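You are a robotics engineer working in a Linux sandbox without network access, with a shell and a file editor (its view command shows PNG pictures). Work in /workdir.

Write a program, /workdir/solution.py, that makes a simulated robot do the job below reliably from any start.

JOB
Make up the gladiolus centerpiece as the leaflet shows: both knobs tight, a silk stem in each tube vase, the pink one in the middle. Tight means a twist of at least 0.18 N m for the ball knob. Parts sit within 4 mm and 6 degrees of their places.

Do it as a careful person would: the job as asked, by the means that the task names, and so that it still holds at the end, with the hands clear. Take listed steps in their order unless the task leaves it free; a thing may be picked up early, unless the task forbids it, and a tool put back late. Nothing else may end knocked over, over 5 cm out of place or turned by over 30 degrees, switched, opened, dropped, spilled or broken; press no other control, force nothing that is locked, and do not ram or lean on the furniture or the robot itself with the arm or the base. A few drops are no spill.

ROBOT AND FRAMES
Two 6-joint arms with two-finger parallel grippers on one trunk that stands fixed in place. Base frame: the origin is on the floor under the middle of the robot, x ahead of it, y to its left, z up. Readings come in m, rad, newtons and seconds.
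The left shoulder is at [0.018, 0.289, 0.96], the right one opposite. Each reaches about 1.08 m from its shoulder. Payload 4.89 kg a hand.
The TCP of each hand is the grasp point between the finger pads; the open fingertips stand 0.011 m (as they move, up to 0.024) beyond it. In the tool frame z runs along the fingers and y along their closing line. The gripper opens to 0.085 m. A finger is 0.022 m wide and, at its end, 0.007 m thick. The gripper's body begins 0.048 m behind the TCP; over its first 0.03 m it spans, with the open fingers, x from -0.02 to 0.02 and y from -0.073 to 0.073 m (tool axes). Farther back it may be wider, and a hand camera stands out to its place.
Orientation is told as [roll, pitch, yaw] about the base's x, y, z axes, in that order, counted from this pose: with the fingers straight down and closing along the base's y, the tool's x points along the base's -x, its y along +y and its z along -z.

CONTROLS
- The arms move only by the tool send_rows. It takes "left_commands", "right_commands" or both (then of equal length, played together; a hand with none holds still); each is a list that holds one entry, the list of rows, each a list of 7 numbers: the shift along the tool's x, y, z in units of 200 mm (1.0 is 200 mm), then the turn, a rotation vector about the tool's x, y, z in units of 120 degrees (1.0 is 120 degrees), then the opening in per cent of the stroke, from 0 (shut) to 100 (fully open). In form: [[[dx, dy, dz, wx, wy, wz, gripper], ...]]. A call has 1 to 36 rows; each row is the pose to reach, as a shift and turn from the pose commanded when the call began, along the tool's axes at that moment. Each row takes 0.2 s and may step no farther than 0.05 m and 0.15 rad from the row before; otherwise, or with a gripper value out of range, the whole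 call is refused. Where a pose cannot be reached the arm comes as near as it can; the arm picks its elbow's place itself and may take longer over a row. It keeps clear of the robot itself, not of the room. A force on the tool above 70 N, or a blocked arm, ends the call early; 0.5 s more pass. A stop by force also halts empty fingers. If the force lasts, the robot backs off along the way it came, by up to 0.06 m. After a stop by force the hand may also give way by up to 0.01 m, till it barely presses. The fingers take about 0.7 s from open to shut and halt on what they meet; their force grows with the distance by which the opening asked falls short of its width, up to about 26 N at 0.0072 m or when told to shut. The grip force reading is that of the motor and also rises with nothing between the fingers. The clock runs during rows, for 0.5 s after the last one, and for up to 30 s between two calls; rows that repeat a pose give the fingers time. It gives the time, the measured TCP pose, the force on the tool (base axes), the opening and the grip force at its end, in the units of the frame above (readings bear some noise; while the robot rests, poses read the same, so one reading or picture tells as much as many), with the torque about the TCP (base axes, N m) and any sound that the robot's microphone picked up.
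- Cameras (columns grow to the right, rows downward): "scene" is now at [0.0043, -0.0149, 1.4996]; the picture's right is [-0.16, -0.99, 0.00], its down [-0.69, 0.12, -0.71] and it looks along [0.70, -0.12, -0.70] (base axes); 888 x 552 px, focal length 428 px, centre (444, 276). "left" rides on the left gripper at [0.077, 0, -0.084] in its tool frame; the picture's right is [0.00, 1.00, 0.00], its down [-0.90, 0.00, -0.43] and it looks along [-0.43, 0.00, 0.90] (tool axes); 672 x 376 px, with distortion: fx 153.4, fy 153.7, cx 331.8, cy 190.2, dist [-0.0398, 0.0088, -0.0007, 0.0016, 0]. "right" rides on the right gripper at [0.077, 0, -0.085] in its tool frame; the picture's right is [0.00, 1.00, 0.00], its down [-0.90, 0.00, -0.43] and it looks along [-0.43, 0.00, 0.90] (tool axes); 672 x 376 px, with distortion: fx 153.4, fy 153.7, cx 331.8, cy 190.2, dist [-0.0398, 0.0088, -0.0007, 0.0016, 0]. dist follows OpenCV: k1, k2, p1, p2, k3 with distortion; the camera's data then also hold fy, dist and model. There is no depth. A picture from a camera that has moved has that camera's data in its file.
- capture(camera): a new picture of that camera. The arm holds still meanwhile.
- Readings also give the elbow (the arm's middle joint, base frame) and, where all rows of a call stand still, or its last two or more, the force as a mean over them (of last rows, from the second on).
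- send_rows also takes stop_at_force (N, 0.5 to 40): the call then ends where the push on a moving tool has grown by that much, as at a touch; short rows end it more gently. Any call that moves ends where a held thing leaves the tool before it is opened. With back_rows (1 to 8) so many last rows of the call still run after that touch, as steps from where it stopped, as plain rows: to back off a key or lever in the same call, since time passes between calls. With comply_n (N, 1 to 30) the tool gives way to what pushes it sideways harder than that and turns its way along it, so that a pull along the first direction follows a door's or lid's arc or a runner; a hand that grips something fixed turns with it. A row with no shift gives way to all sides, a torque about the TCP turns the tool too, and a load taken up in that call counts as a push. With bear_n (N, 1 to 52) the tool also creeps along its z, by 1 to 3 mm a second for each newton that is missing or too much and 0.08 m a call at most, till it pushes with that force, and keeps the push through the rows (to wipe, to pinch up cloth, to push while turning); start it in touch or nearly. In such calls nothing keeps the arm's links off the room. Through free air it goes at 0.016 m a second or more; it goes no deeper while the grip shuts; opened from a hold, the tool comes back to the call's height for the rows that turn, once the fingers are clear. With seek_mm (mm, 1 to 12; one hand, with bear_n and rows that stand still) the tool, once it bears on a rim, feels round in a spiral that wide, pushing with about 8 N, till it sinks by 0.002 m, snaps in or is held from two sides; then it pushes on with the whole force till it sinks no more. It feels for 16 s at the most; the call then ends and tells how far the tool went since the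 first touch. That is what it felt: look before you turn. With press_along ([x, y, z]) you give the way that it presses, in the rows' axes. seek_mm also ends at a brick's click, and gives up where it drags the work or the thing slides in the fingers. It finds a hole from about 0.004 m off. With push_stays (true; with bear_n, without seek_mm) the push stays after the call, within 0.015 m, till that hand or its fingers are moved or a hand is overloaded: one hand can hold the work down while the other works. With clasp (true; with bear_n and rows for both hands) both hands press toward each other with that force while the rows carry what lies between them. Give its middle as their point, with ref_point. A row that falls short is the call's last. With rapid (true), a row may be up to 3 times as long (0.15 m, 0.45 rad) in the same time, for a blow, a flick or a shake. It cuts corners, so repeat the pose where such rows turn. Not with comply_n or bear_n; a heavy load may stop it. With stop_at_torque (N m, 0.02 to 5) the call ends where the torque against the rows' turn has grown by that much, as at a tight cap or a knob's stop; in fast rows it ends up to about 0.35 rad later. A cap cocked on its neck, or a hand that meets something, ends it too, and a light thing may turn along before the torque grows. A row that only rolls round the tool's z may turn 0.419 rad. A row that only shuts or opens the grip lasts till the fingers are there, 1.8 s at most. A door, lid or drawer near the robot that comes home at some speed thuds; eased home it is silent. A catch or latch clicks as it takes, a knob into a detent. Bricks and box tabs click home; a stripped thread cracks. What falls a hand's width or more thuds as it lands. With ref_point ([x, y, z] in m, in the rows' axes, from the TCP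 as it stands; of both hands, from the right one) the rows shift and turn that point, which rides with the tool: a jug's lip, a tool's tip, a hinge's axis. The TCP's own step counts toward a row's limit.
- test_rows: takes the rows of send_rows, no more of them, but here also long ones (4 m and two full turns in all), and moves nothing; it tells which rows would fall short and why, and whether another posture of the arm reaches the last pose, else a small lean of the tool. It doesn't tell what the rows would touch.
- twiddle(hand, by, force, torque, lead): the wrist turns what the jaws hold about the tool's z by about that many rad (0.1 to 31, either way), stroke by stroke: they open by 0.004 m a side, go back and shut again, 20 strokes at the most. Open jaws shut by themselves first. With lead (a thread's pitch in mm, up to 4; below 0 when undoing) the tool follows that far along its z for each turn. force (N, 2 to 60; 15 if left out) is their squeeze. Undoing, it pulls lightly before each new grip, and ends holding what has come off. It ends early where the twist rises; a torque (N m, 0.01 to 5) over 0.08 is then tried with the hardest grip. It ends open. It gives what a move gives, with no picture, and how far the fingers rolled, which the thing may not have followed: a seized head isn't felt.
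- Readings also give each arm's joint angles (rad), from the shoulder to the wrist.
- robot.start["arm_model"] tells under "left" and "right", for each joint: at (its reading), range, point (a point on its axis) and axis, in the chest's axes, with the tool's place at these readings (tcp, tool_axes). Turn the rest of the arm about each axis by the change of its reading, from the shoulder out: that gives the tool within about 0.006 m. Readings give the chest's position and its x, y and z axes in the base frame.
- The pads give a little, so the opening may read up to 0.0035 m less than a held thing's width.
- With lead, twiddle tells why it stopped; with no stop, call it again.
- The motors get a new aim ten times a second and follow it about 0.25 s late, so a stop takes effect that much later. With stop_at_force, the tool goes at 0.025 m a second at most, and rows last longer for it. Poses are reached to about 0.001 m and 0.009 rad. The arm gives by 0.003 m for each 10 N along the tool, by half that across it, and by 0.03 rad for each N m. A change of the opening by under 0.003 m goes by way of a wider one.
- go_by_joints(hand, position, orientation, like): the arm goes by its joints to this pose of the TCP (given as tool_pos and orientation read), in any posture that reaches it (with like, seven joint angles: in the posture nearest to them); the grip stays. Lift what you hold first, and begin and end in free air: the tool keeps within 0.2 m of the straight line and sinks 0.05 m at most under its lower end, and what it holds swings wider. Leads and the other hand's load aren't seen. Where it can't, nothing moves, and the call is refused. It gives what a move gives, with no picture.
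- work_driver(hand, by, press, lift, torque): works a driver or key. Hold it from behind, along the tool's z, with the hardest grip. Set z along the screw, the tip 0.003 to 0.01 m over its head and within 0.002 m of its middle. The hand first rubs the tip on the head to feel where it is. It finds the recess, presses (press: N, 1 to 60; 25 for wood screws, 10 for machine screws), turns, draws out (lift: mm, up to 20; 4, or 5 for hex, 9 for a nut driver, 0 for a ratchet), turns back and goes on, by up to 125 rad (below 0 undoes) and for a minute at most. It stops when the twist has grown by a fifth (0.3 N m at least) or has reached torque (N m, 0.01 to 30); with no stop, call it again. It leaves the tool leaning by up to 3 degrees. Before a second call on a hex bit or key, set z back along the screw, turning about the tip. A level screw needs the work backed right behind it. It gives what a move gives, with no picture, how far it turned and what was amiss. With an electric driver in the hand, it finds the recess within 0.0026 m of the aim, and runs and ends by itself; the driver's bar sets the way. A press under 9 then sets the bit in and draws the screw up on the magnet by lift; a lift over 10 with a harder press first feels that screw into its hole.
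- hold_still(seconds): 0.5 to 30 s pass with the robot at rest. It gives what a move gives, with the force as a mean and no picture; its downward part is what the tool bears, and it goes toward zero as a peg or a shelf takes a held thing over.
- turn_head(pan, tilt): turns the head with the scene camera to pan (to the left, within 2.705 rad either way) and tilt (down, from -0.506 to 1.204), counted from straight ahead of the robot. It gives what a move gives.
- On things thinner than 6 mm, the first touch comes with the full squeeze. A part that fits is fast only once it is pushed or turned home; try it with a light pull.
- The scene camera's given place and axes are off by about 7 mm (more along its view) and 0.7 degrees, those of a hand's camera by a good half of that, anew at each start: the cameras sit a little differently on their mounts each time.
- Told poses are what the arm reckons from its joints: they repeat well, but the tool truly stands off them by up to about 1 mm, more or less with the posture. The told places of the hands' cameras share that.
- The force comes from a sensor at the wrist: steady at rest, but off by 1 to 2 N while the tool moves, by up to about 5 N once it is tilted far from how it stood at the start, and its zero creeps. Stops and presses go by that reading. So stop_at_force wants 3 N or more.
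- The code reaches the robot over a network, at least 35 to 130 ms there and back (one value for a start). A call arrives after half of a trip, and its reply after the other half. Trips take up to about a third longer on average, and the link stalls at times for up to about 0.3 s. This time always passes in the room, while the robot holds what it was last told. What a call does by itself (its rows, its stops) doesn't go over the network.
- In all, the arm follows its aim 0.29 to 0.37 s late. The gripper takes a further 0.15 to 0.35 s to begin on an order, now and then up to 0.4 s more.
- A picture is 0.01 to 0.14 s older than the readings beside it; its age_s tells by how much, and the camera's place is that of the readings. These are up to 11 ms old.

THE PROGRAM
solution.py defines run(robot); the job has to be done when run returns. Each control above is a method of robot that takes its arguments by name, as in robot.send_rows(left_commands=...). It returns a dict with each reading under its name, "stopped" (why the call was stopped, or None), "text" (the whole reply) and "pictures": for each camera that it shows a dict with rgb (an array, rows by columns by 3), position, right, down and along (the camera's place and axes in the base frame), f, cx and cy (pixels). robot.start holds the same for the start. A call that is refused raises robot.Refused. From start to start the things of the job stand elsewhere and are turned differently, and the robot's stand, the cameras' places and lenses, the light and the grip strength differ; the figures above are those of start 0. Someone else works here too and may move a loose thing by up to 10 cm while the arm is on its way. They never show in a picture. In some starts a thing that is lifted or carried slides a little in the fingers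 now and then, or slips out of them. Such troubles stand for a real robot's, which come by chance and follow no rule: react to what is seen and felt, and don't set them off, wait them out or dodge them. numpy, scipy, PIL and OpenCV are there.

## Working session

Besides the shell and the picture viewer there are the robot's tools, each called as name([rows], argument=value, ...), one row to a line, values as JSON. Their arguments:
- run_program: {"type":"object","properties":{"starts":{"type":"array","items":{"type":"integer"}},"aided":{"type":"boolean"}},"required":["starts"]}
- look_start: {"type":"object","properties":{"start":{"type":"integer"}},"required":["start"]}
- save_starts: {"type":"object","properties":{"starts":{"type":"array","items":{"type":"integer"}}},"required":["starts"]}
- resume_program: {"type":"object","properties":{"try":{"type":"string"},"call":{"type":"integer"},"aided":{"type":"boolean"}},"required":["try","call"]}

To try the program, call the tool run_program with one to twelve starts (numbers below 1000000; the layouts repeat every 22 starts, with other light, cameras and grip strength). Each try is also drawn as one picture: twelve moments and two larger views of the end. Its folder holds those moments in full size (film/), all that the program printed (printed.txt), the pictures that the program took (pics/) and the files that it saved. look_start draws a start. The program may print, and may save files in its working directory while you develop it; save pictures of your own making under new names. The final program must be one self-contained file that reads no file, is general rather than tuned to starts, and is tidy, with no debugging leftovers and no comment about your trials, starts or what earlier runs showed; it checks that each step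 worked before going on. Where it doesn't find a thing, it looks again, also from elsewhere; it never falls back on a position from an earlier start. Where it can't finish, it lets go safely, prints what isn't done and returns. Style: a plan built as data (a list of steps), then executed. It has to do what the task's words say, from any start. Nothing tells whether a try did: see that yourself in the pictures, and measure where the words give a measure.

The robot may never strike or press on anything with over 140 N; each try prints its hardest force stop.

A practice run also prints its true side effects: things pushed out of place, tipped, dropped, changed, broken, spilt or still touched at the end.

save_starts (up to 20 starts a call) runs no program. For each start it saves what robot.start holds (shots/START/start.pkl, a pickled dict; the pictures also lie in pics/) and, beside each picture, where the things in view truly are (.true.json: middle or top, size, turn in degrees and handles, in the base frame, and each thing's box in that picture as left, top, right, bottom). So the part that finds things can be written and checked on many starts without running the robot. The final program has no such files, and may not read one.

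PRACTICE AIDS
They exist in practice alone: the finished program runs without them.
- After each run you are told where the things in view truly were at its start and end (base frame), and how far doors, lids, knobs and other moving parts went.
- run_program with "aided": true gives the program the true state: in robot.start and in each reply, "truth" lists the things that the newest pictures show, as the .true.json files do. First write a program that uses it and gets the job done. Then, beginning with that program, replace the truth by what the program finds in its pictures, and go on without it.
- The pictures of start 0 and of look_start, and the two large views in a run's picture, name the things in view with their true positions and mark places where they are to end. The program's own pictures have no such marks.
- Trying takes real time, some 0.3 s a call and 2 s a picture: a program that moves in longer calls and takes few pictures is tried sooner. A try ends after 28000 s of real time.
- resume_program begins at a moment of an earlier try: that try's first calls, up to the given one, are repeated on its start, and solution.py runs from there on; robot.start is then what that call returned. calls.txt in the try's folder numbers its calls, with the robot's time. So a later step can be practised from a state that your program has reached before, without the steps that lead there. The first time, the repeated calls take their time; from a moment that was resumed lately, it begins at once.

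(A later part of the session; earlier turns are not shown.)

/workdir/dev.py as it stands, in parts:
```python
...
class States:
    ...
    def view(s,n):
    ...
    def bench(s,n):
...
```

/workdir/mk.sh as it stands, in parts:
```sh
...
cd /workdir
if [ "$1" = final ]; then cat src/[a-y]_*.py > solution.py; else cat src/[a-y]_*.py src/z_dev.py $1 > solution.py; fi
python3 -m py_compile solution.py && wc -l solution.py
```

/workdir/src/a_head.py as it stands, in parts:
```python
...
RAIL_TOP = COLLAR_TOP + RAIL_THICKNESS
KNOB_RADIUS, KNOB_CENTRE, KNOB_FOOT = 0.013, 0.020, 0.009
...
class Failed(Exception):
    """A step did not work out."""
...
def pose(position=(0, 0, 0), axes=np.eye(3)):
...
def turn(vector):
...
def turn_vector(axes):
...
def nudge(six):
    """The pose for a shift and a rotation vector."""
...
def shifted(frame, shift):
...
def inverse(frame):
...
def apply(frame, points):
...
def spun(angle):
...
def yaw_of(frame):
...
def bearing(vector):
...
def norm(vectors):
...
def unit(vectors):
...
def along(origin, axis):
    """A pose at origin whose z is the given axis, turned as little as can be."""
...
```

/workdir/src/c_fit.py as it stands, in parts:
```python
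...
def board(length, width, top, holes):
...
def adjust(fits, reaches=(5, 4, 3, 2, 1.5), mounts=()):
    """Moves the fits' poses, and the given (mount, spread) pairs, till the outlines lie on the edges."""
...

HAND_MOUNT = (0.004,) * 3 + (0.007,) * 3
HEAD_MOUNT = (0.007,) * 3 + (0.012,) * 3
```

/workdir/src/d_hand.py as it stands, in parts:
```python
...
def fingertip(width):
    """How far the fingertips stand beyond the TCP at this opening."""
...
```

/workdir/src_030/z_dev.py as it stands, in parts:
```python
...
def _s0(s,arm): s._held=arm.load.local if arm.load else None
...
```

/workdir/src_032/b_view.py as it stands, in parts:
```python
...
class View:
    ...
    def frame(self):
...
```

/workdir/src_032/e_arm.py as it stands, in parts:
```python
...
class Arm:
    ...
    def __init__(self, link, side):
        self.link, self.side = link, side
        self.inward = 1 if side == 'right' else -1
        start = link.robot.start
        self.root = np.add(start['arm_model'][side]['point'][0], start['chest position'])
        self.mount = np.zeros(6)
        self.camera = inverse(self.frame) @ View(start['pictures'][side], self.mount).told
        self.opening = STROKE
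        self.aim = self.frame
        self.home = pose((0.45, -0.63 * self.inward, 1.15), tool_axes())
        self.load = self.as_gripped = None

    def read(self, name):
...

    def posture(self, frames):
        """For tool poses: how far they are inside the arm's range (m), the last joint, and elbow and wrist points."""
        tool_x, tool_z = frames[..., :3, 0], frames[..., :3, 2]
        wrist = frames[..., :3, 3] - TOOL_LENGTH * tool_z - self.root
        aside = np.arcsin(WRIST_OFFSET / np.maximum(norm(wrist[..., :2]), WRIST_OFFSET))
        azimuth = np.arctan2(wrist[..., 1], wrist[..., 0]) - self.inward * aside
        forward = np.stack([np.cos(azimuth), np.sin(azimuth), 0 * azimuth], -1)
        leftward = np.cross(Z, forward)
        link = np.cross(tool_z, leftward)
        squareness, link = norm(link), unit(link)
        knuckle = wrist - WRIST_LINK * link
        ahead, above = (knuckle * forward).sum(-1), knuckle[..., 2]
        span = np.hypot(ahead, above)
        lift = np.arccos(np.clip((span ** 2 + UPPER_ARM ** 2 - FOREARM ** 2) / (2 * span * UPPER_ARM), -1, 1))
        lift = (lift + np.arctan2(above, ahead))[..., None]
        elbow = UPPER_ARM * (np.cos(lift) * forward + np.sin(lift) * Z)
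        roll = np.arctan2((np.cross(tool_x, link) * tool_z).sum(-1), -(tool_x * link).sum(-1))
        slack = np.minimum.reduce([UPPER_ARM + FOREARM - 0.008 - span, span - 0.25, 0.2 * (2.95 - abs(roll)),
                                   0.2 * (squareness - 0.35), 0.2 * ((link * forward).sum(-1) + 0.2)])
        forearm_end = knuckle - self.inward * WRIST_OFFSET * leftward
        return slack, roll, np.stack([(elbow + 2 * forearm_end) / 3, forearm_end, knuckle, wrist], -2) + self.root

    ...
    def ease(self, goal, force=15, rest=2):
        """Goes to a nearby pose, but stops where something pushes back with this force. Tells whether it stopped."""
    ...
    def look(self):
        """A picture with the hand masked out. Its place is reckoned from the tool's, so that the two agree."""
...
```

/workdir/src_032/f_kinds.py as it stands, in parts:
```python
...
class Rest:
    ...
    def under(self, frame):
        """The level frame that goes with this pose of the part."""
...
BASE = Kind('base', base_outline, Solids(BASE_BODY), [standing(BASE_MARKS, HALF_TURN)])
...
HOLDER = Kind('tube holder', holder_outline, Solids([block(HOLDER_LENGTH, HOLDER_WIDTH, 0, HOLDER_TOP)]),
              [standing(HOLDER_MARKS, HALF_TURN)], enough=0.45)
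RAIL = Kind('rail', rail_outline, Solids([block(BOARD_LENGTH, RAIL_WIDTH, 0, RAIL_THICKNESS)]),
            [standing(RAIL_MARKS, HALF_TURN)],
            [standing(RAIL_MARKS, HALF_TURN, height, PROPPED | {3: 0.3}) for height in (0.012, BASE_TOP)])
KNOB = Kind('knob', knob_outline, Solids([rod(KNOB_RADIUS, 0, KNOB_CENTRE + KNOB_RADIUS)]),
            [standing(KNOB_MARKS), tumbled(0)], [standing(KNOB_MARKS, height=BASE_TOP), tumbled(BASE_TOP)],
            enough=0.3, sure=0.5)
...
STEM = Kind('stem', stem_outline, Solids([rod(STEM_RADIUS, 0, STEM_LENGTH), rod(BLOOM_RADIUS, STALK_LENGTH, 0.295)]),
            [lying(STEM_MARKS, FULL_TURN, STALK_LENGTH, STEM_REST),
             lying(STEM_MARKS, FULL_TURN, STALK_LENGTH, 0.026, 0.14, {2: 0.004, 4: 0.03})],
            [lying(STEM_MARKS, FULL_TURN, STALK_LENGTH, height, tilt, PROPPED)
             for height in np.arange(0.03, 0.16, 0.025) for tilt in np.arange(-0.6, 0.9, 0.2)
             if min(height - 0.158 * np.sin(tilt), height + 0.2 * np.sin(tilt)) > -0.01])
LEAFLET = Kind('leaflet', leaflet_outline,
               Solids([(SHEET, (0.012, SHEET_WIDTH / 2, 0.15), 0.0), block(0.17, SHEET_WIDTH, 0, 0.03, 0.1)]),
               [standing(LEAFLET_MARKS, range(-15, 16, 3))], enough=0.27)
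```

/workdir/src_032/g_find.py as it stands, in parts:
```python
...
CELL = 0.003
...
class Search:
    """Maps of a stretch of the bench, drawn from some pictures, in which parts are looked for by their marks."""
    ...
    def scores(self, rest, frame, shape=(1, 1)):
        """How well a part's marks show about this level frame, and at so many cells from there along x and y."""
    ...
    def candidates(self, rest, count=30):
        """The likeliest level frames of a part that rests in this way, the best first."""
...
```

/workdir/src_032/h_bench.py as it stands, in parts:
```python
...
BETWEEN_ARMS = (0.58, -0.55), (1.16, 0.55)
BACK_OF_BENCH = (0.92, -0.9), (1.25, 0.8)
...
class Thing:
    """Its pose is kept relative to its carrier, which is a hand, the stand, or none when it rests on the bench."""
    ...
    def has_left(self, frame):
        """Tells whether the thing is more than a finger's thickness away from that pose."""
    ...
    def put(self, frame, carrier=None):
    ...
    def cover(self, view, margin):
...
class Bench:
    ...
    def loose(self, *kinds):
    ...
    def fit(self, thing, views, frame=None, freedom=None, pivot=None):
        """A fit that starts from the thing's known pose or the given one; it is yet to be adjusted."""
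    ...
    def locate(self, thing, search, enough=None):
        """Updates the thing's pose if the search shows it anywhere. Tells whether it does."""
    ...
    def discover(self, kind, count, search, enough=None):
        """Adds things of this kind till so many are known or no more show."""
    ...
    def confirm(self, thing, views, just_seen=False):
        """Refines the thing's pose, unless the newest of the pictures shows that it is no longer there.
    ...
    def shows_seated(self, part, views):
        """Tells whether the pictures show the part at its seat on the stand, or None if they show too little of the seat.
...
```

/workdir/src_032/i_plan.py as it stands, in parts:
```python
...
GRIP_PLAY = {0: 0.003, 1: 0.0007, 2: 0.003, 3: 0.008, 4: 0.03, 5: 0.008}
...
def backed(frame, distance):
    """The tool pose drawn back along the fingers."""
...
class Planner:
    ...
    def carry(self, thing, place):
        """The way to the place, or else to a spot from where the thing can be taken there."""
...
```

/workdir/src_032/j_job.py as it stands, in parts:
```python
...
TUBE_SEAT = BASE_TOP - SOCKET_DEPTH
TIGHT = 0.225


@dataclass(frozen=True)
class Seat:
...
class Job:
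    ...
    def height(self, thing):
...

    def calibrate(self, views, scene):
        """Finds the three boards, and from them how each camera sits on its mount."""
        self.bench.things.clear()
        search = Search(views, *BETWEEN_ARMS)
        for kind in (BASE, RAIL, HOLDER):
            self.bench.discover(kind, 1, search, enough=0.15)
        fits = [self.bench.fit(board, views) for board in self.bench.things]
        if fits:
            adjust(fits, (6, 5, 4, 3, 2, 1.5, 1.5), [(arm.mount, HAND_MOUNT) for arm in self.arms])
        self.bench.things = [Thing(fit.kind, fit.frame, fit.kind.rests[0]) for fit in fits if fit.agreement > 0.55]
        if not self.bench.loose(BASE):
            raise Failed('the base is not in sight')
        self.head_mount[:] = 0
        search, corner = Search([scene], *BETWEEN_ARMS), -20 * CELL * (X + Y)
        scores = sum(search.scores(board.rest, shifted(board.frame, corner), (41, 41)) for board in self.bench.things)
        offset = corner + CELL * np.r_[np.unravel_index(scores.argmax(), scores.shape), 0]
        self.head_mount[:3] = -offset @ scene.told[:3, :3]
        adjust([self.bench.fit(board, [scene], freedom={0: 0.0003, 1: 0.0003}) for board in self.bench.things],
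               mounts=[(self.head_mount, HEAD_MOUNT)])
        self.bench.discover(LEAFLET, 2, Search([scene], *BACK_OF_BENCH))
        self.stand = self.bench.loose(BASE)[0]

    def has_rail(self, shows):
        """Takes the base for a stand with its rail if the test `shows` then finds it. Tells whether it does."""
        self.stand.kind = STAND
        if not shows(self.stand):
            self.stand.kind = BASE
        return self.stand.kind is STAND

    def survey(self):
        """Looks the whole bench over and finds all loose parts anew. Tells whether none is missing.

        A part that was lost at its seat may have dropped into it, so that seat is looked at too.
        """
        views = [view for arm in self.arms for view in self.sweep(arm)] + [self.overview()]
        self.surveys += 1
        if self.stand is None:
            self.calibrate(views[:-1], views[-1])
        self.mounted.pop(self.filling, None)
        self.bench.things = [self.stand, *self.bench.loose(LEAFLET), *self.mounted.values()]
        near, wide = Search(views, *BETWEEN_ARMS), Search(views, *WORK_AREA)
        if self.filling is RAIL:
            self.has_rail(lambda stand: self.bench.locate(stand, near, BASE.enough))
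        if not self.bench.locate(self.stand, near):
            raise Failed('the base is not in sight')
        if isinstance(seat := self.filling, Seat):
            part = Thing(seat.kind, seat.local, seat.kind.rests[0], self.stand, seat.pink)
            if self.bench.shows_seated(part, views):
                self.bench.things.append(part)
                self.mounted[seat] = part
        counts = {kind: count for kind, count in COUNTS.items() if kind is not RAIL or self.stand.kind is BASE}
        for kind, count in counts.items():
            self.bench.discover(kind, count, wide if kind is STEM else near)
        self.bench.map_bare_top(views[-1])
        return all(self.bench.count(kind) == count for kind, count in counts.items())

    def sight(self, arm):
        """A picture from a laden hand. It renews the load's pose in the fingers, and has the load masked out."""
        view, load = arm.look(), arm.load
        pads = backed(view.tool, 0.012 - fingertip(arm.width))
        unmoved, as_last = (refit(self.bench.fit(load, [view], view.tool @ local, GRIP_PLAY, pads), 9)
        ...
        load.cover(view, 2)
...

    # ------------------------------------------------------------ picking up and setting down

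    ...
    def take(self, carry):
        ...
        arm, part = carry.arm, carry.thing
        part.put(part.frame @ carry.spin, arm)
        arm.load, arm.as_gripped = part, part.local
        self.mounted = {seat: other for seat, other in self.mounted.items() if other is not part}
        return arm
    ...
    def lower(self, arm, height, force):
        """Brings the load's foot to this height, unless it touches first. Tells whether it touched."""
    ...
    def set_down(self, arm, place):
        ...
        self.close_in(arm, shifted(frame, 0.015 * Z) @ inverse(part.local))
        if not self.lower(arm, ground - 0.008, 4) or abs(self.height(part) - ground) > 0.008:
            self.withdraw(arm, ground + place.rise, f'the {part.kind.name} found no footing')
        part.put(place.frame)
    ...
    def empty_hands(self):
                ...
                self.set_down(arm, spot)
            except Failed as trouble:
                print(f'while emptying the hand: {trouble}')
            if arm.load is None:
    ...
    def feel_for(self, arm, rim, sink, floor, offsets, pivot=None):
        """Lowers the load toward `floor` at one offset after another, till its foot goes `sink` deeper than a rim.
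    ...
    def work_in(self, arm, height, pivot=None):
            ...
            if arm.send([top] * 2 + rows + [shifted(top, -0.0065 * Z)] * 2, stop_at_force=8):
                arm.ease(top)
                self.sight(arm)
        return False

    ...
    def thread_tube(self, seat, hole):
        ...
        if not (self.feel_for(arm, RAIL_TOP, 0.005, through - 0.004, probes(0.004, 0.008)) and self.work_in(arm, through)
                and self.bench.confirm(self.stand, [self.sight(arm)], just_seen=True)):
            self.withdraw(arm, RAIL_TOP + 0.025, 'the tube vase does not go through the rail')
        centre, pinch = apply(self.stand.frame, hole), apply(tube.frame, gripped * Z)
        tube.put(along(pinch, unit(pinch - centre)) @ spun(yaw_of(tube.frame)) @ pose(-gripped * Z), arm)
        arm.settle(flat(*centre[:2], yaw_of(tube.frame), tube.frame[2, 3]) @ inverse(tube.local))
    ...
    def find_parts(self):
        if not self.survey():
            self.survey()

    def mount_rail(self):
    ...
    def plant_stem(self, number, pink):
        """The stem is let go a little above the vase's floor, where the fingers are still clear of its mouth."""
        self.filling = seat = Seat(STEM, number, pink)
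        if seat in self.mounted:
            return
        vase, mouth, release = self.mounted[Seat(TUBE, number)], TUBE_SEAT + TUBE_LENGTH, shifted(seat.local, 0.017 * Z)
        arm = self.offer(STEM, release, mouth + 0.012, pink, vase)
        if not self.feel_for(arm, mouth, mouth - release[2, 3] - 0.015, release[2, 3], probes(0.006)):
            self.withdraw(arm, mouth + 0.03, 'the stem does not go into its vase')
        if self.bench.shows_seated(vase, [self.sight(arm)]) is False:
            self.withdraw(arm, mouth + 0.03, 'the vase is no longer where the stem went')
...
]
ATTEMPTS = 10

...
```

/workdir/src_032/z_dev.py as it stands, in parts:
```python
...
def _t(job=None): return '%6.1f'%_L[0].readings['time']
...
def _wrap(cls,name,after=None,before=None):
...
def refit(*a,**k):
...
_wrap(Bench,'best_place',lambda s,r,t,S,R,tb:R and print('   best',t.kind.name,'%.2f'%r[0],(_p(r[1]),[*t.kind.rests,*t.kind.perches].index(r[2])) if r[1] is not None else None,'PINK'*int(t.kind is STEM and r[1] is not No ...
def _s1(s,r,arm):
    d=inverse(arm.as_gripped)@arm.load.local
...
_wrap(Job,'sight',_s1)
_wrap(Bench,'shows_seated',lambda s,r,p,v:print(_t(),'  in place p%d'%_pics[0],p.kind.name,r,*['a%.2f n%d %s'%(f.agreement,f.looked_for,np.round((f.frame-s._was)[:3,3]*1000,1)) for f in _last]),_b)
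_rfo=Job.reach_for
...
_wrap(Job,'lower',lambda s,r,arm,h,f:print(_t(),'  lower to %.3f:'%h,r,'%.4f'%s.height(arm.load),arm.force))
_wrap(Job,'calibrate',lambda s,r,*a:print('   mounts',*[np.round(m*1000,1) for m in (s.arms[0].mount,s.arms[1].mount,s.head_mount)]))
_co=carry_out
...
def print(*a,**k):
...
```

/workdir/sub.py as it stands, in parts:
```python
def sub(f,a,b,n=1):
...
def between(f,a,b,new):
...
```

```bash
cd /workdir && sed -n 78,86p runs/032_start12/log.txt | cut -c1-170; cat > t61.py <<'E'
exec(open('dev.py').read())
import sys
S=States('032_start12')
for n in (25,26,27,28,29):
    v=S.view(n); B=S.bench(n); t=min(B.loose(KNOB),key=lambda t:norm(t.middle-(.66,.09,.75)))
    se=Search([v],t.middle-.14,t.middle+.14); out=[]
    for ri,rest in enumerate(KNOB.rests):
        for spot in se.candidates(rest)[:1]:
            for f in spot@rest.poses:
                F=adjust([B.fit(t,[v],f,rest.freedom,rest.under(f))])
                out.append((F.agreement,se.scores(rest,rest.under(F.frame)).item(),ri,F))
    out.sort(key=lambda o:-o[0]); print('p',n,'eye',np.round(v.eye,3))
    seen=[]
    for a,s,ri,F in out:
        if any(F.frame[:3,2]@o>.97 for o in seen): continue
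        seen.append(F.frame[:3,2]); print('   a%.2f s%.2f r%d n%d'%(a,s,ri,F.looked_for),np.round(apply(F.frame,KNOB_CENTRE*Z),4),'b%.0f t%.2f'%(np.degrees(bearing(F.frame[:3,2])),F.frame[2,2]))
        if len(seen)>4: break
E
python3 t61.py
```

```text
   best knob 0.50 ('(0.6678 0.1289 0.7481 b160 t0.24)', 1) 
 520.2  take knob left c6.1 p1.03 x-0.013 r0.00 (0.6678 0.1289 0.7481 b160 t0.24) -> (0.6750 0.0550 0.7400 y0.0) cpu 76
 552.0   confirm p39 knob True a0.67 n47 d26.0 (0.6688 0.1286 0.7515 b160 t0.07)
 561.0   confirm p40 knob True a0.70 n40 d2.9 (0.6695 0.1284 0.7518 b161 t0.06)
 566.1   gripped w0.0248 37.0 [ 2.1 -0.7  1.3] call 153
 580.1   in hand p41 a0.47/0.47 n11 [ 0.8 -0.1  0.5] [-0. -0. -0.]
 589.3   lower to -0.008: True -0.0011 [2.  0.  1.3]
 595.2  take knob right c2.3 p0.00 x0.000 r0.00 (0.6750 0.0550 0.7400 y0.0) -> (0.7310 -0.2294 0.8600 y-105.5) cpu 77
 609.1   confirm p42 knob True a0.85 n37 d1.2 (0.6755 0.0539 0.7400 y0.0)
p 25 eye [0.632 0.015 0.855]
   a0.63 s0.74 r1 n39 [0.6368 0.1141 0.753 ] b83 t-0.38
   a0.57 s0.94 r1 n47 [0.6369 0.1141 0.753 ] b168 t0.17
   a0.56 s0.84 r1 n48 [0.6369 0.1141 0.753 ] b113 t0.17
   a0.55 s0.79 r1 n45 [0.6369 0.114  0.753 ] b122 t-0.30
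   a0.53 s0.78 r1 n48 [0.637  0.1142 0.753 ] b93 t0.09
p 26 eye [0.582 0.053 0.951]
   a0.79 s0.99 r1 n48 [0.6374 0.1136 0.753 ] b160 t0.18
   a0.78 s0.87 r1 n47 [0.6374 0.1137 0.753 ] b143 t-0.50
   a0.75 s0.89 r1 n36 [0.6374 0.1136 0.753 ] b24 t-0.89
   a0.73 s0.82 r1 n47 [0.6374 0.1137 0.753 ] b132 t0.22
   a0.73 s0.97 r1 n49 [0.6375 0.1137 0.753 ] b113 t-0.47
p 27 eye [0.581 0.057 0.881]
   a0.69 s0.77 r1 n41 [0.6369 0.1134 0.753 ] b46 t-0.50
   a0.66 s0.89 r1 n41 [0.637  0.1135 0.753 ] b71 t-0.54
   a0.64 s0.72 r1 n47 [0.6369 0.1134 0.753 ] b94 t0.18
   a0.59 s0.91 r1 n42 [0.6371 0.1134 0.753 ] b160 t0.08
   a0.59 s0.90 r1 n42 [0.637  0.1135 0.753 ] b136 t-0.49
p 28 eye [0.584 0.061 0.95 ]
   a0.82 s0.88 r1 n47 [0.6374 0.1137 0.753 ] b144 t-0.49
   a0.78 s0.99 r1 n47 [0.6376 0.1136 0.753 ] b160 t0.17
   a0.77 s0.88 r1 n47 [0.6377 0.1136 0.753 ] b133 t0.18
   a0.76 s0.90 r1 n35 [0.6376 0.1135 0.753 ] b76 t-0.88
   a0.75 s0.96 r1 n42 [0.6378 0.1136 0.753 ] b114 t-0.83
p 29 eye [0.606 0.077 0.892]
   a0.83 s0.88 r1 n42 [0.6377 0.1138 0.753 ] b158 t0.15
   a0.79 s0.87 r1 n44 [0.6376 0.1139 0.753 ] b146 t-0.48
   a0.77 s0.87 r1 n36 [0.6376 0.114  0.753 ] b48 t-0.89
   a0.70 s0.86 r1 n44 [0.6377 0.114  0.753 ] b-179 t0.23
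   a0.68 s0.89 r1 n45 [0.6378 0.1137 0.753 ] b114 t-0.83
```

```bash
cd /workdir && head -32 runs/032_start20/log.txt | cut -c1-200; grep -h -E "joint|mounts" runs/032*/log.txt runs/030*/log.txt| cut -c1-220
```

```text
   0.0 STEP find the parts call 0 cpu 1
   best base 0.20 ('(0.7997 -0.0774 0.7402 y115.3)', 0) 
   best rail 0.00 None 
   best rail 0.00 None 
   best tube holder 0.17 ('(0.9986 0.1283 0.7399 y93.1)', 0) 
   joint [('base', 0.73), ('tube holder', 0.39)]
   best leaflet 0.56 ('(1.0706 -0.1400 0.7400 y-0.6)', 0) 
   best leaflet 0.00 None 
   mounts [ -2.8  -4.2   1.3 -11.4  -7.3   1. ] [ 4.4 -1.3  4.3  2.7 -3.1  6.1] [  3.7   2.7   1.3 -13.2  13.6   1.2]
   best base 0.63 ('(0.8016 -0.0819 0.7401 y114.8)', 0) 
   best rail 0.46 ('(1.0091 0.1388 0.7402 y92.5)', 0) 
   best rail 0.00 None 
   best tube holder 0.00 None 
   best tube vase 0.44 ('(0.6469 0.0725 0.7400 y0.0)', 0) 
   best tube vase 0.00 None 
   best tube vase 0.44 ('(0.9562 -0.0914 0.7400 y0.0)', 0) 
   best tube vase 0.00 None 
   best tube vase 0.38 ('(0.6489 0.3112 0.7400 y0.0)', 0) 
   best tube vase 0.00 None 
   best stem 0.76 ('(0.6240 -0.3600 0.7772 b-1 t0.00)', 0) 
   best stem 0.82 ('(0.6206 -0.5101 0.7771 b-1 t0.00)', 0) PINK
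   best stem 0.74 ('(0.6224 -0.4360 0.7772 b-1 t0.00)', 0) 
   best knob 0.36 ('(0.7504 0.0992 0.7400 y0.0)', 0) 
   best knob 0.00 None 
   best knob 0.32 ('(0.7220 0.1526 0.7400 y0.0)', 0) 
   best knob 0.00 None 
   best base 0.64 ('(0.8014 -0.0819 0.7401 y114.8)', 0) 
   best rail 0.45 ('(1.0085 0.1386 0.7402 y92.5)', 0) 
   best rail 0.00 None 
   best tube holder 0.49 ('(0.8619 0.1966 0.7402 y0.2)', 0) 
   best tube vase 0.43 ('(0.9559 -0.0914 0.7400 y0.0)', 0) 
   best tube vase 0.00 None 
   joint [('base', 0.94), ('rail', 0.94), ('tube holder', 0.84)]
   joint [('base', 0.94), ('rail', 0.94), ('tube holder', 0.88)]
   mounts [-3.2  1.2  3.   5.9 -5.9  1.2] [-0.6 -0.8 -6.8  4.7 -5.2 -7.8] [-3.7  1.6 -5.  -5.5 -3.6  2.8]
   joint [('base', 0.89), ('rail', 0.85)]
   joint [('base', 0.96), ('rail', 0.83)]
   mounts [ 1.  -3.5 10.5 -9.3 -2.1 -0.3] [ 4.7  2.9  9.9 -2.6  3.9 -3.8] [ 3.4 -3.3  5.4  1.   9.3 12.1]
   joint [('base', 0.93), ('rail', 0.92), ('tube holder', 0.84)]
   joint [('base', 0.95), ('rail', 0.9), ('tube holder', 0.83)]
   mounts [ 2.2  0.4 -2.7 -5.4 -4.3  2.9] [ 3.  -3.8  7.7  2.9  7.3 -2.9] [ 3.3 -0.5 -4.5 -3.1 -1.4 -1. ]
   joint [('base', 0.89), ('rail', 0.93), ('tube holder', 0.84)]
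   joint [('base', 0.96), ('rail', 0.9), ('tube holder', 0.91)]
   mounts [ 2.6 -0.7 -6.4 -4.3 -6.3 -3.1] [ -0.1   3.  -18.7  -2.2   3.1   3.5] [-1.3 -1.  -0.2  8.2 -3.8  1.3]
   joint [('base', 0.91), ('rail', 0.95), ('tube holder', 0.83)]
   joint [('base', 0.96), ('rail', 0.95), ('tube holder', 0.88)]
   mounts [-0.7 -2.   0.4 -5.2 -4.  -0.8] [-1.9  1.  -6.9  5.3 -5.4 -4.7] [-3.2 -0.4  0.2  0.7 -5.7 -6.5]
   joint [('base', 0.91), ('rail', 0.91), ('tube holder', 0.83)]
   joint [('base', 0.95), ('rail', 0.95), ('tube holder', 0.88)]
   mounts [ 0.4 -2.3 -4.   5.4 -0.7 -2.5] [-3.6  4.1 -0.9  1.  -0.9  0.2] [ 0.6 -2.6  7.7  0.8  6.4 -2.7]
   joint [('base', 0.73), ('tube holder', 0.39)]
   mounts [ -2.8  -4.2   1.3 -11.4  -7.3   1. ] [ 4.4 -1.3  4.3  2.7 -3.1  6.1] [  3.7   2.7   1.3 -13.2  13.6   1.2]
   joint [('base', 0.89), ('rail', 0.89), ('tube holder', 0.85)]
   joint [('base', 0.96), ('rail', 0.95), ('tube holder', 0.96)]
   mounts [ 4.5  0.7  0.9 -8.9  0.9 -0.7] [ 0.9  2.3  9.4 -6.1  2.1 -0.3] [ 3.3 -1.7 14.8 -8.5 14.4 -1.8]
   joint [('base', 0.9), ('rail', 0.9), ('tube holder', 0.81)]
   joint [('base', 0.97), ('rail', 0.96), ('tube holder', 0.87)]
   mounts [-0.1  0.5 -5.3  3.5  2.5 -3.6] [ 4.3 -0.7 -7.8 -1.7  0.2 -4.8] [-4.7 -6.1 19.7  2.7 10.6  0.9]
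   joint [('base', 0.95), ('rail', 0.93), ('tube holder', 0.84)]
   joint [('base', 0.94), ('rail', 0.94), ('tube holder', 0.85)]
   mounts [-3.2  1.2  3.1  6.3 -6.1  1.4] [-0.6 -0.6 -6.6  4.8 -5.4 -7.7] [-3.7  1.6 -5.1 -5.5 -3.5  3.1]
   joint [('base', 0.88), ('rail', 0.85)]
   joint [('base', 0.96), ('rail', 0.88)]
   mounts [ 1.1 -3.3 10.6 -8.8 -2.1 -0.4] [ 5.   3.   9.9 -3.   3.6 -3.3] [ 3.1 -3.3  5.3  1.   9.6 11.8]
   joint [('base', 0.93), ('rail', 0.94), ('tube holder', 0.83)]
   joint [('base', 0.96), ('rail', 0.92), ('tube holder', 0.83)]
   mounts [ 2.4 -0.5 -0.   1.9  2.7 -4.5] [-3.1 -0.1  1.6 -8.3 -7.6  5.3] [ 4.8 -3.5 -7.6  5.6  4.  -5.8]
   joint [('base', 0.84), ('rail', 0.89), ('tube holder', 0.82)]
   joint [('base', 0.93), ('rail', 0.94), ('tube holder', 0.91)]
   mounts [ 4.4 -0.1  3.4 -3.6  0.9 -2.9] [ 1.1 -5.6 -7.2  3.3  4.4 -0.6] [-1.2 -2.8 -4.1  8.5  4.9 -1.2]
   joint [('base', 0.88), ('rail', 0.9), ('tube holder', 0.85)]
   joint [('base', 0.95), ('rail', 0.95), ('tube holder', 0.94)]
   mounts [ 4.8  1.3  0.8 -8.2  0.  -0.8] [ 0.9  2.1  9.2 -7.   2.1 -0.5] [ 2.7 -0.8 15.3 -7.6 15.  -1.8]
   joint [('base', 0.94), ('rail', 0.94), ('tube holder', 0.86)]
   joint [('base', 0.93), ('rail', 0.94), ('tube holder', 0.89)]
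   mounts [ 1.   0.6  0.7 -4.5  1.7  4.4] [ 2.   6.6 -2.9  4.4 -0.  -7.7] [  0.1   1.7 -12.1 -11.5  -5.5  -9. ]
   joint [('base', 0.95), ('rail', 0.95), ('tube holder', 0.87)]
   joint [('base', 0.96), ('rail', 0.92), ('tube holder', 0.95)]
   mounts [-0.1  1.  -9.6  0.   4.1 -2.8] [ 3.3  2.5 -4.8 -1.4 -1.1  2.7] [ -2.8   1.8 -12.7 -13.6  -2.8  -5.8]
```

```bash
cd /workdir && python3 - <<'E'
from sub import *
sub('c_fit.py',"HAND_MOUNT = (0.004,) * 3 + (0.007,) * 3\nHEAD_MOUNT = (0.007,) * 3 + (0.012,) * 3","HAND_MOUNT = 0.004, 0.004, 0.008, 0.007, 0.007, 0.007\nHEAD_MOUNT = 0.007, 0.007, 0.014, 0.012, 0.012, 0.012")
between('j_job.py',"    def calibrate(","    def has_rail",'''    def calibrate_hands(self, views):
        """Finds the three boards and, from them, how each hand's camera sits on its mount; each helps with the other."""
        self.bench.things.clear()
        for _ in range(4):
            known, search = len(self.bench.things), Search(views, *BETWEEN_ARMS)
            for kind in (BASE, RAIL, HOLDER):
                self.bench.discover(kind, 1, search, enough=0.1)
            fits = [self.bench.fit(board, views) for board in self.bench.things]
            if fits:
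                adjust(fits, (8, 6, 5, 4, 3, 2, 1.5, 1.5), [(arm.mount, HAND_MOUNT) for arm in self.arms])
            self.bench.things = [Thing(fit.kind, fit.frame, fit.kind.rests[0]) for fit in fits if fit.agreement > 0.65]
            if known == 3:
                break
        if not self.bench.loose(BASE):
            raise Failed('the base is not in sight')
        self.stand = self.bench.loose(BASE)[0]

    def calibrate_head(self, scene):
        """Shifts and then fits the head's camera so that it shows the boards where they are known to be."""
        self.head_mount[:] = 0
        search, corner = Search([scene], *BETWEEN_ARMS), -20 * CELL * (X + Y)
        scores = sum(search.scores(board.rest, shifted(board.frame, corner), (41, 41)) for board in self.bench.things)
        offset = corner + CELL * np.r_[np.unravel_index(scores.argmax(), scores.shape), 0]
        self.head_mount[:3] = -offset @ scene.told[:3, :3]
        adjust([self.bench.fit(board, [scene], freedom={0: 0.0003, 1: 0.0003}) for board in self.bench.things],
               mounts=[(self.head_mount, HEAD_MOUNT)])

''')
sub('j_job.py',"""        if self.stand is None:
            self.calibrate(views[:-1], views[-1])
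""","""        if is_first:
            self.calibrate_hands(views[:-1])
            self.calibrate_head(views[-1])
            self.bench.discover(LEAFLET, 2, Search(views[-1:], *BACK_OF_BENCH))
""")
sub('j_job.py',"def survey(self):","def survey(self, is_first=False):")
sub('j_job.py',"""        if not self.survey():
            self.survey()
""","""        if not self.survey(is_first=True):
            self.survey(is_first=True)
""")
sub('z_dev.py',"_wrap(Job,'calibrate',","_wrap(Job,'calibrate_head',")
E
cat > t62.py <<'E'
exec(open('dev.py').read())
import sys,time,types
class A: pass
def cal(S,err):
    j=Job.__new__(Job); j.bench=Bench(); j.arms=[A(),A()]; j.head_mount=np.zeros(6)
    V=[S.view(n) for n in range(1,10)]
    assert V[-1].cam=='scene'
    for a in j.arms: a.mount=np.zeros(6)
    for v in V:
        i=['right','left','scene'].index(v.cam)
        if err is not None: v.told=v.told@nudge(err[i][0])@inverse(nudge(err[i][1]))
        v.mount=[j.arms[0].mount,j.arms[1].mount,j.head_mount][i]
    log=[]; global adjust
    old=adjust
    def adj(f,*a,**k):
        r=old(f,*a,**k)
        if len(a)>1 or 'mounts' in k: log.append('/'.join('%s%.0f'%(x.kind.name[0],100*x.agreement) for x in f))
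        return r
    adjust=adj
    try: j.calibrate_hands(V[:-1]); j.calibrate_head(V[-1])
    except Failed as e: log.append('FAILED')
    adjust=old
    return [j.arms[0].mount,j.arms[1].mount,j.head_mount],log
rng=np.random.default_rng(int(sys.argv[1]))
for run in sys.argv[3:]:
    S=States(run); t0=time.time(); M,log=cal(S,None); print(run,' '.join(log),*[np.round(m*1000).astype(int) for m in M],'%.0fs'%(time.time()-t0),flush=True)
    for k in range(int(sys.argv[2])):
        E=[1.5*rng.normal(size=6)*s for s in (np.array([3,3,7,5,5,5])/1e3,)*2+(np.array([4,4,10,8,8,8])/1e3,)]
        N,log=cal(S,list(zip(M,E)))
        print('    ',' '.join(log),'err',*['%.1f'%(1000*max(norm((n-e)[:3]),.2*norm((n-e)[3:]))) for n,e in zip(N,E)],flush=True)
E
python3 t62.py 1 3 032_start20 032_start7 032_start11 032_start12 030_start5 030_start6 030_start8 > v/c1.txt 2>&1 &
python3 t62.py 2 3 032_start13 032_start16 032_start17 032_start18 030_start9 030_start10 > v/c2.txt 2>&1; wait; cat v/c1.txt v/c2.txt
```

```text
032_start20 b84/r88/t87 b84/r87/t88 b91/r85/t94 [-2 -2  2 -3 -9  0] [ 7 -4  0  3  2  1] [  0   3   5 -13  17  -3] 7s
     b84/r87/t88 b84/r87/t88 b91/r85/t94 err 0.1 0.1 0.7
     b83/r88/t35 b84/r87/t88 b84/r88/t88 b91/r85/t94 err 0.2 0.2 5.4
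     b84/r87/t88 b84/r87/t88 b90/r85/t94 err 0.1 0.1 2.5
032_start7 b89/r90/t86 b89/r90/t86 b95/r95/t96 [ 4  1  1 -9  1 -1] [ 1  2 10 -6  2  0] [ 4 -1 16 -8 13 -2] 7s
     b89/r90/t86 b89/r90/t86 b96/r95/t96 err 0.2 0.2 3.1
     b89/r89/t86 b89/r90/t86 b95/r95/t96 err 0.3 0.3 2.5
     b89/r90/t86 b89/r89/t86 b96/r95/t95 err 0.2 0.2 3.4
032_start11 b94/r94/t84 b94/r93/t84 b94/r94/t88 [-3  1  3  6 -6  1] [-1 -1 -7  5 -5 -8] [-4  1 -5 -6 -3  3] 8s
     b94/r93/t84 b94/r93/t84 b94/r94/t88 err 0.2 0.0 4.0
     b94/r93/t84 b94/r93/t84 b94/r94/t88 err 0.2 0.1 1.2
     b94/r93/t84 b94/r93/t84 b94/r94/t88 err 0.2 0.3 3.3
032_start12 b88/r85/t23 b87/r85/t78 b87/r85/t79 b96/r84/t84 [ 1 -4 11 -9 -2 -1] [ 4  3  9 -1  5 -4] [ 4 -2  7  2  9 12] 10s
     b88/r85/t78 b88/r85/t78 b96/r83/t84 err 0.3 0.1 5.6
     b88/r31/t32 b88/r85/t78 b89/r85/t78 b96/r84/t84 err 0.6 0.2 8.8
     b87/r85/t33 b88/r85/t78 b87/r85/t78 b96/r83/t84 err 0.4 0.5 2.8
030_start5 b93/r94/t82 b93/r94/t82 b96/r92/t82 [ 2  0  0  2  3 -5] [-3  0  2 -8 -8  5] [ 4 -4 -8  5  5 -6] 7s
     b93/r94/t82 b93/r94/t82 b95/r92/t80 err 0.4 0.2 3.1
     b93/r94/t82 b93/r94/t82 b94/r93/t81 err 0.4 0.4 5.0
     b93/r61/t41 b92/r94/t82 b93/r94/t82 b94/r92/t81 err 0.7 0.5 3.3
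030_start6 b85/r89/t82 b85/r89/t82 b94/r95/t91 [ 4  0  3 -3  1 -3] [ 1 -6 -7  3  5  0] [-1 -3 -4  8  5 -1] 7s
     b34/r29/t34 b30/r32 b32/r31/t62 b32/r54/t59 FAILED err 33.6 0.9 14.0
     b85/r89/t82 b85/r89/t82 b93/r94/t91 err 0.3 0.5 1.6
     b86/r89/t27 b86/r89/t82 b85/r89/t82 b93/r95/t91 err 0.5 0.2 3.7
030_start8 b94/r94/t86 b94/r94/t86 b93/r94/t89 [ 1  1  1 -5  2  4] [ 2  7 -3  4  0 -8] [  0   1 -13 -12  -5  -9] 6s
     b94/r94/t86 b94/r94/t86 b93/r94/t89 err 0.2 0.6 5.2
     b94/r94/t86 b94/r94/t86 b93/r94/t89 err 0.3 0.6 1.1
     b94/r94/t86 b94/r94/t86 b92/r94/t90 err 0.3 0.4 2.9
032_start13 b93/r91/t84 b93/r92/t84 b95/r90/t84 [ 2  0 -3 -6 -4  3] [ 3 -4  8  3  7 -3] [ 3 -1 -5 -3 -1 -1] 8s
     b93/r92/t84 b93/r92/t84 b95/r90/t83 err 0.3 0.1 3.5
     b94/r91/t33 b93/r91/t84 b93/r92/t84 b95/r90/t84 err 0.3 0.4 3.5
     b94/r92/t33 b93/r92/t85 b94/r92/t84 b95/r90/t84 err 0.1 0.1 5.5
032_start16 b90/r93/t83 b90/r93/t84 b96/r90/t91 [ 3 -1 -6 -4 -6 -3] [  0   3 -19  -3   3   4] [-1 -1  0  8 -4  1] 7s
     b90/r93/t84 b90/r93/t83 b96/r89/t92 err 0.3 0.1 9.2
     b90/r93/t83 b90/r93/t83 b96/r89/t90 err 0.1 0.1 4.3
     b90/r93/t84 b90/r93/t83 b96/r90/t91 err 0.1 0.3 5.5
032_start17 b90/r95/t83 b90/r95/t83 b96/r95/t88 [-1 -2  1 -6 -4 -1] [-2  1 -7  5 -5 -5] [-3  0  0  1 -6 -6] 8s
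     b91/r95/t83 b90/r95/t83 b96/r95/t88 err 0.2 0.2 2.8
     b91/r94/t83 b91/r95/t83 b96/r95/t88 err 0.1 0.5 3.2
     b91/r94/t82 b91/r94/t83 b96/r95/t89 err 0.7 0.3 3.2
032_start18 b90/r91/t83 b90/r92/t83 b95/r95/t88 [ 0 -2 -4  6 -1 -2] [-4  4 -1  1 -1  0] [ 1 -2  8  1  6 -3] 8s
     b91/r92/t83 b91/r91/t83 b95/r95/t88 err 0.7 0.5 3.7
     b91/r92/t83 b91/r91/t83 b95/r95/t88 err 0.4 0.9 2.1
     b91/r92/t25 b91/r92/t83 b91/r92/t83 b95/r95/t88 err 0.6 0.8 1.6
030_start9 b95/r95/t87 b95/r96/t87 b97/r92/t95 [  0   1 -10   0   4  -3] [ 3  2 -5 -2 -1  3] [ -3   1 -13 -14  -3  -6] 8s
     b95/r25/t87 b95/t87/r95 b95/t87/r95 b97/t96/r93 err 0.2 0.3 3.9
     b95/r32/t87 b95/t87/r95 b95/t87/r95 b97/t96/r93 err 0.1 0.0 2.2
     b95/r95/t87 b95/r95/t87 b97/r92/t95 err 0.4 0.5 3.1
030_start10 b90/r90/t81 b90/r90/t81 b97/r96/t87 [ 0  0 -5  3  2 -4] [ 4 -1 -8 -2  0 -5] [-3 -6 21  3  9  1] 8s
     b90/r91/t81 b90/r91/t81 b95/r95/t88 err 0.5 0.5 6.2
     b90/r91/t81 b90/r90/t81 b95/r95/t86 err 0.6 0.6 3.3
     b90/r90/t81 b90/r91/t81 b96/r95/t86 err 0.2 0.3 5.2
```

```bash
cd /workdir && python3 - <<'E'
from sub import *
sub('j_job.py',"""        self.bench.things.clear()
        for _ in range(4):
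""","""        self.bench.things.clear()
        for arm in self.arms:
            arm.mount[:] = 0
        for _ in range(4):
""")
between('j_job.py',"    def sight(","    # ------------------------------------------------------------ picking up",'''    def sight(self, arm, slides=SLIDES, swings=SWINGS):
        """A picture from a laden hand. It renews the load's pose in the fingers, and has the load masked out.

        A load that does not show clearly where it was is looked for slid down and swung about the pads.
        """
        view, load = arm.look(), arm.load
        pads = backed(view.tool, 0.012 - fingertip(arm.width))
        fit = refit(self.bench.fit(load, [view], view.tool @ arm.hold, GRIP_PLAY, pads), 9)
        if fit.agreement < 0.85 and fit.looked_for > 50 and load.kind is not KNOB:
            frames = [pads @ pose(axes=turn(Y * swing)) @ inverse(pads) @ view.tool @ arm.first_hold @ pose(-slide * Z)
                      for slide in slides for swing in swings]
            slipped = max((adjust([replace(fit, frame=frame)]) for frame in frames), key=lambda fit: fit.agreement)
            if slipped.agreement > max(0.5, fit.agreement + 0.13):
                fit, arm.hold = slipped, inverse(view.tool) @ slipped.frame
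        if fit.agreement > 0.35:
            load.local = inverse(view.tool) @ fit.frame
        load.cover(view, 2)
        return view

    def track(self, thing, views):
        """Renews the thing's pose from the pictures. Tells whether it is still where it was.

        One picture does not tell for sure how a knob rests that has moved; that takes a survey.
        """
        before, around = thing.frame, (thing.middle - 0.14, thing.middle + 0.14)
        if not self.bench.confirm(thing, views):
            if not self.bench.locate(thing, Search(views[-1:], *around)) or thing.kind is KNOB and thing.has_left(before):
                raise Failed(f'the {thing.kind.name} is not where it was')
        return not thing.has_left(before)

''')
sub('j_job.py',"TIGHT = 0.225\n","TIGHT = 0.225\n# How far a load may have slid down in the fingers, and swung about the pads.\nSLIDES, SWINGS = np.arange(-0.006, 0.031, 0.006), np.arange(-0.24, 0.25, 0.06)\n")
sub('j_job.py',"""        part.put(part.frame @ carry.spin, arm)
        arm.load, arm.as_gripped = part, part.local
""","""        arm.holds(part, part.frame @ carry.spin)
""")
sub('e_arm.py',"self.load = self.as_gripped = None","self.load = self.hold = self.first_hold = None")
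sub('e_arm.py','''    def posture(self, frames):''','''    def holds(self, part, frame):
        """Notes that the hand holds the part, which is at this pose."""
        part.put(frame, self)
        self.load = part
        self.hold = self.first_hold = part.local

    def posture(self, frames):''')
sub('j_job.py',"tube.put(along(pinch, unit(pinch - centre)) @ spun(yaw_of(tube.frame)) @ pose(-gripped * Z), arm)","arm.holds(tube, along(pinch, unit(pinch - centre)) @ spun(yaw_of(tube.frame)) @ pose(-gripped * Z))")
sub('j_job.py',"""                arm.ease(top)
                self.sight(arm)
""","""                arm.ease(top)
                self.sight(arm, swings=(0,))
""")
sub('j_job.py',"self.bench.confirm(self.stand, [self.sight(arm)], just_seen=True)","self.bench.confirm(self.stand, [self.sight(arm, swings=(0,))], just_seen=True)")
sub('j_job.py',"""        if not self.lower(arm, ground - 0.008, 4) or abs(self.height(part) - ground) > 0.008:
""","""        touched = self.lower(arm, ground - 0.008, 4)
        if not touched or self.height(part) - ground > (0.02 if part.kind is STEM else 0.008):
""")
between('j_job.py',"        if not self.feel_for(arm, mouth, mouth - release","        if self.bench.shows_seated(vase",'''        self.lower(arm, release[2, 3], 4)
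        if (height := self.height(arm.load)) > release[2, 3] + 0.015:
            for ledge in (mouth, RAIL_TOP):
                if abs(height - ledge - 0.006) < 0.018:
                    arm.holds(arm.load, shifted(arm.load.frame, (ledge - height) * Z))
            self.lower(arm, mouth + 0.04, 15)
            self.sight(arm, slides=(0,))
            raise Failed('the stem does not go into its vase')
''')
sub('j_job.py','''        """The stem is let go a little above the vase's floor, where the fingers are still clear of its mouth."""''','''        """The stem is let go a little above the vase's floor, where the fingers are still clear of its mouth.

        If it lands on the mouth or the rail instead, the height of that touch tells how far it has slid in the fingers.
        """''')
sub('j_job.py',"ATTEMPTS = 10","ATTEMPTS = 16")
sub('j_job.py',"""        except Failed as trouble:
            print(f'{title}: {trouble}')""","""        except (Failed, ValueError) as trouble:
            print(f'{title}: {trouble}')""")
between('z_dev.py',"def _s1(","_wrap(Bench,'shows_seated'",'''def _s0(s,arm,**k): arm._h=arm.hold
def _s1(s,r,arm,**k):
    d=inverse(arm.first_hold)@arm.load.local
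    print(_t(),'  in hand p%d'%_pics[0],'a%.2f n%d'%(_last[-1].agreement,_last[-1].looked_for),np.round(d[:3,3]*1000,1),np.round(turn_vector(d)*1000),'JUMP'*(arm._h is not arm.hold))
_wrap(Job,'sight',_s1,_s0)
''')
E
./mk.sh; grep -n -A14 "STEP put a white stem in the near" runs/032_start16/log.txt | cut -c1-160
```

```text
2030 solution.py
193:1144.2 STEP put a white stem in the near vase call 375 cpu 57
194-1144.2  take stem right c2.1 p1.27 x-0.008 r0.00 (0.6858 -0.3622 0.7771 b-3 t0.00) -> (0.8862 -0.2212 0.7766 y-75.1) cpu 57
195-1149.9   confirm p87 stem True a0.92 n68 d0.6 (0.6854 -0.3624 0.7771 b-3 t0.00)
196-1158.7   confirm p88 stem True a0.94 n68 d0.3 (0.6851 -0.3624 0.7772 b-3 t0.00)
197-1163.9   gripped w0.0072 23.6 [0.  1.3 1.6] call 384
198-1167.2   in hand p89 a0.93/0.93 n52 [-0.5  1.2 -0.5] [ 4.  3. -0.]
199-1174.0   in hand p90 a0.70/0.71 n52 [-1.3  1.1  0. ] [ 4.  6. -0.]
200-1174.0   confirm p90 stand True a0.74 n104 d0.5 (0.8686 -0.1536 0.7396 y-75.2)
201-1178.4   in hand p91 a0.76/0.75 n52 [-1.3  0.9 -0.1] [ 3.  6. -0.]
202-1185.3   lower to 0.037: True 0.1214 [-0.6 -1.2  1.9]
203-1189.2   lower to 0.037: True 0.1178 [-1.2 -0.9  3.3]
204-1192.8   lower to 0.037: True 0.1179 [-0.3 -1.1  3.6]
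205-1197.6   lower to 0.037: True 0.0930 [-1.4 -1.6  1.8]
206-1202.0   lower to 0.037: True 0.0776 [-0.9 -1.   1.9]
207-1207.1   lower to 0.037: True 0.0481 [-0.6 -1.   1.9]
```

```bash
cd /workdir && cp -r src src_033
```

```text
(no output)
```

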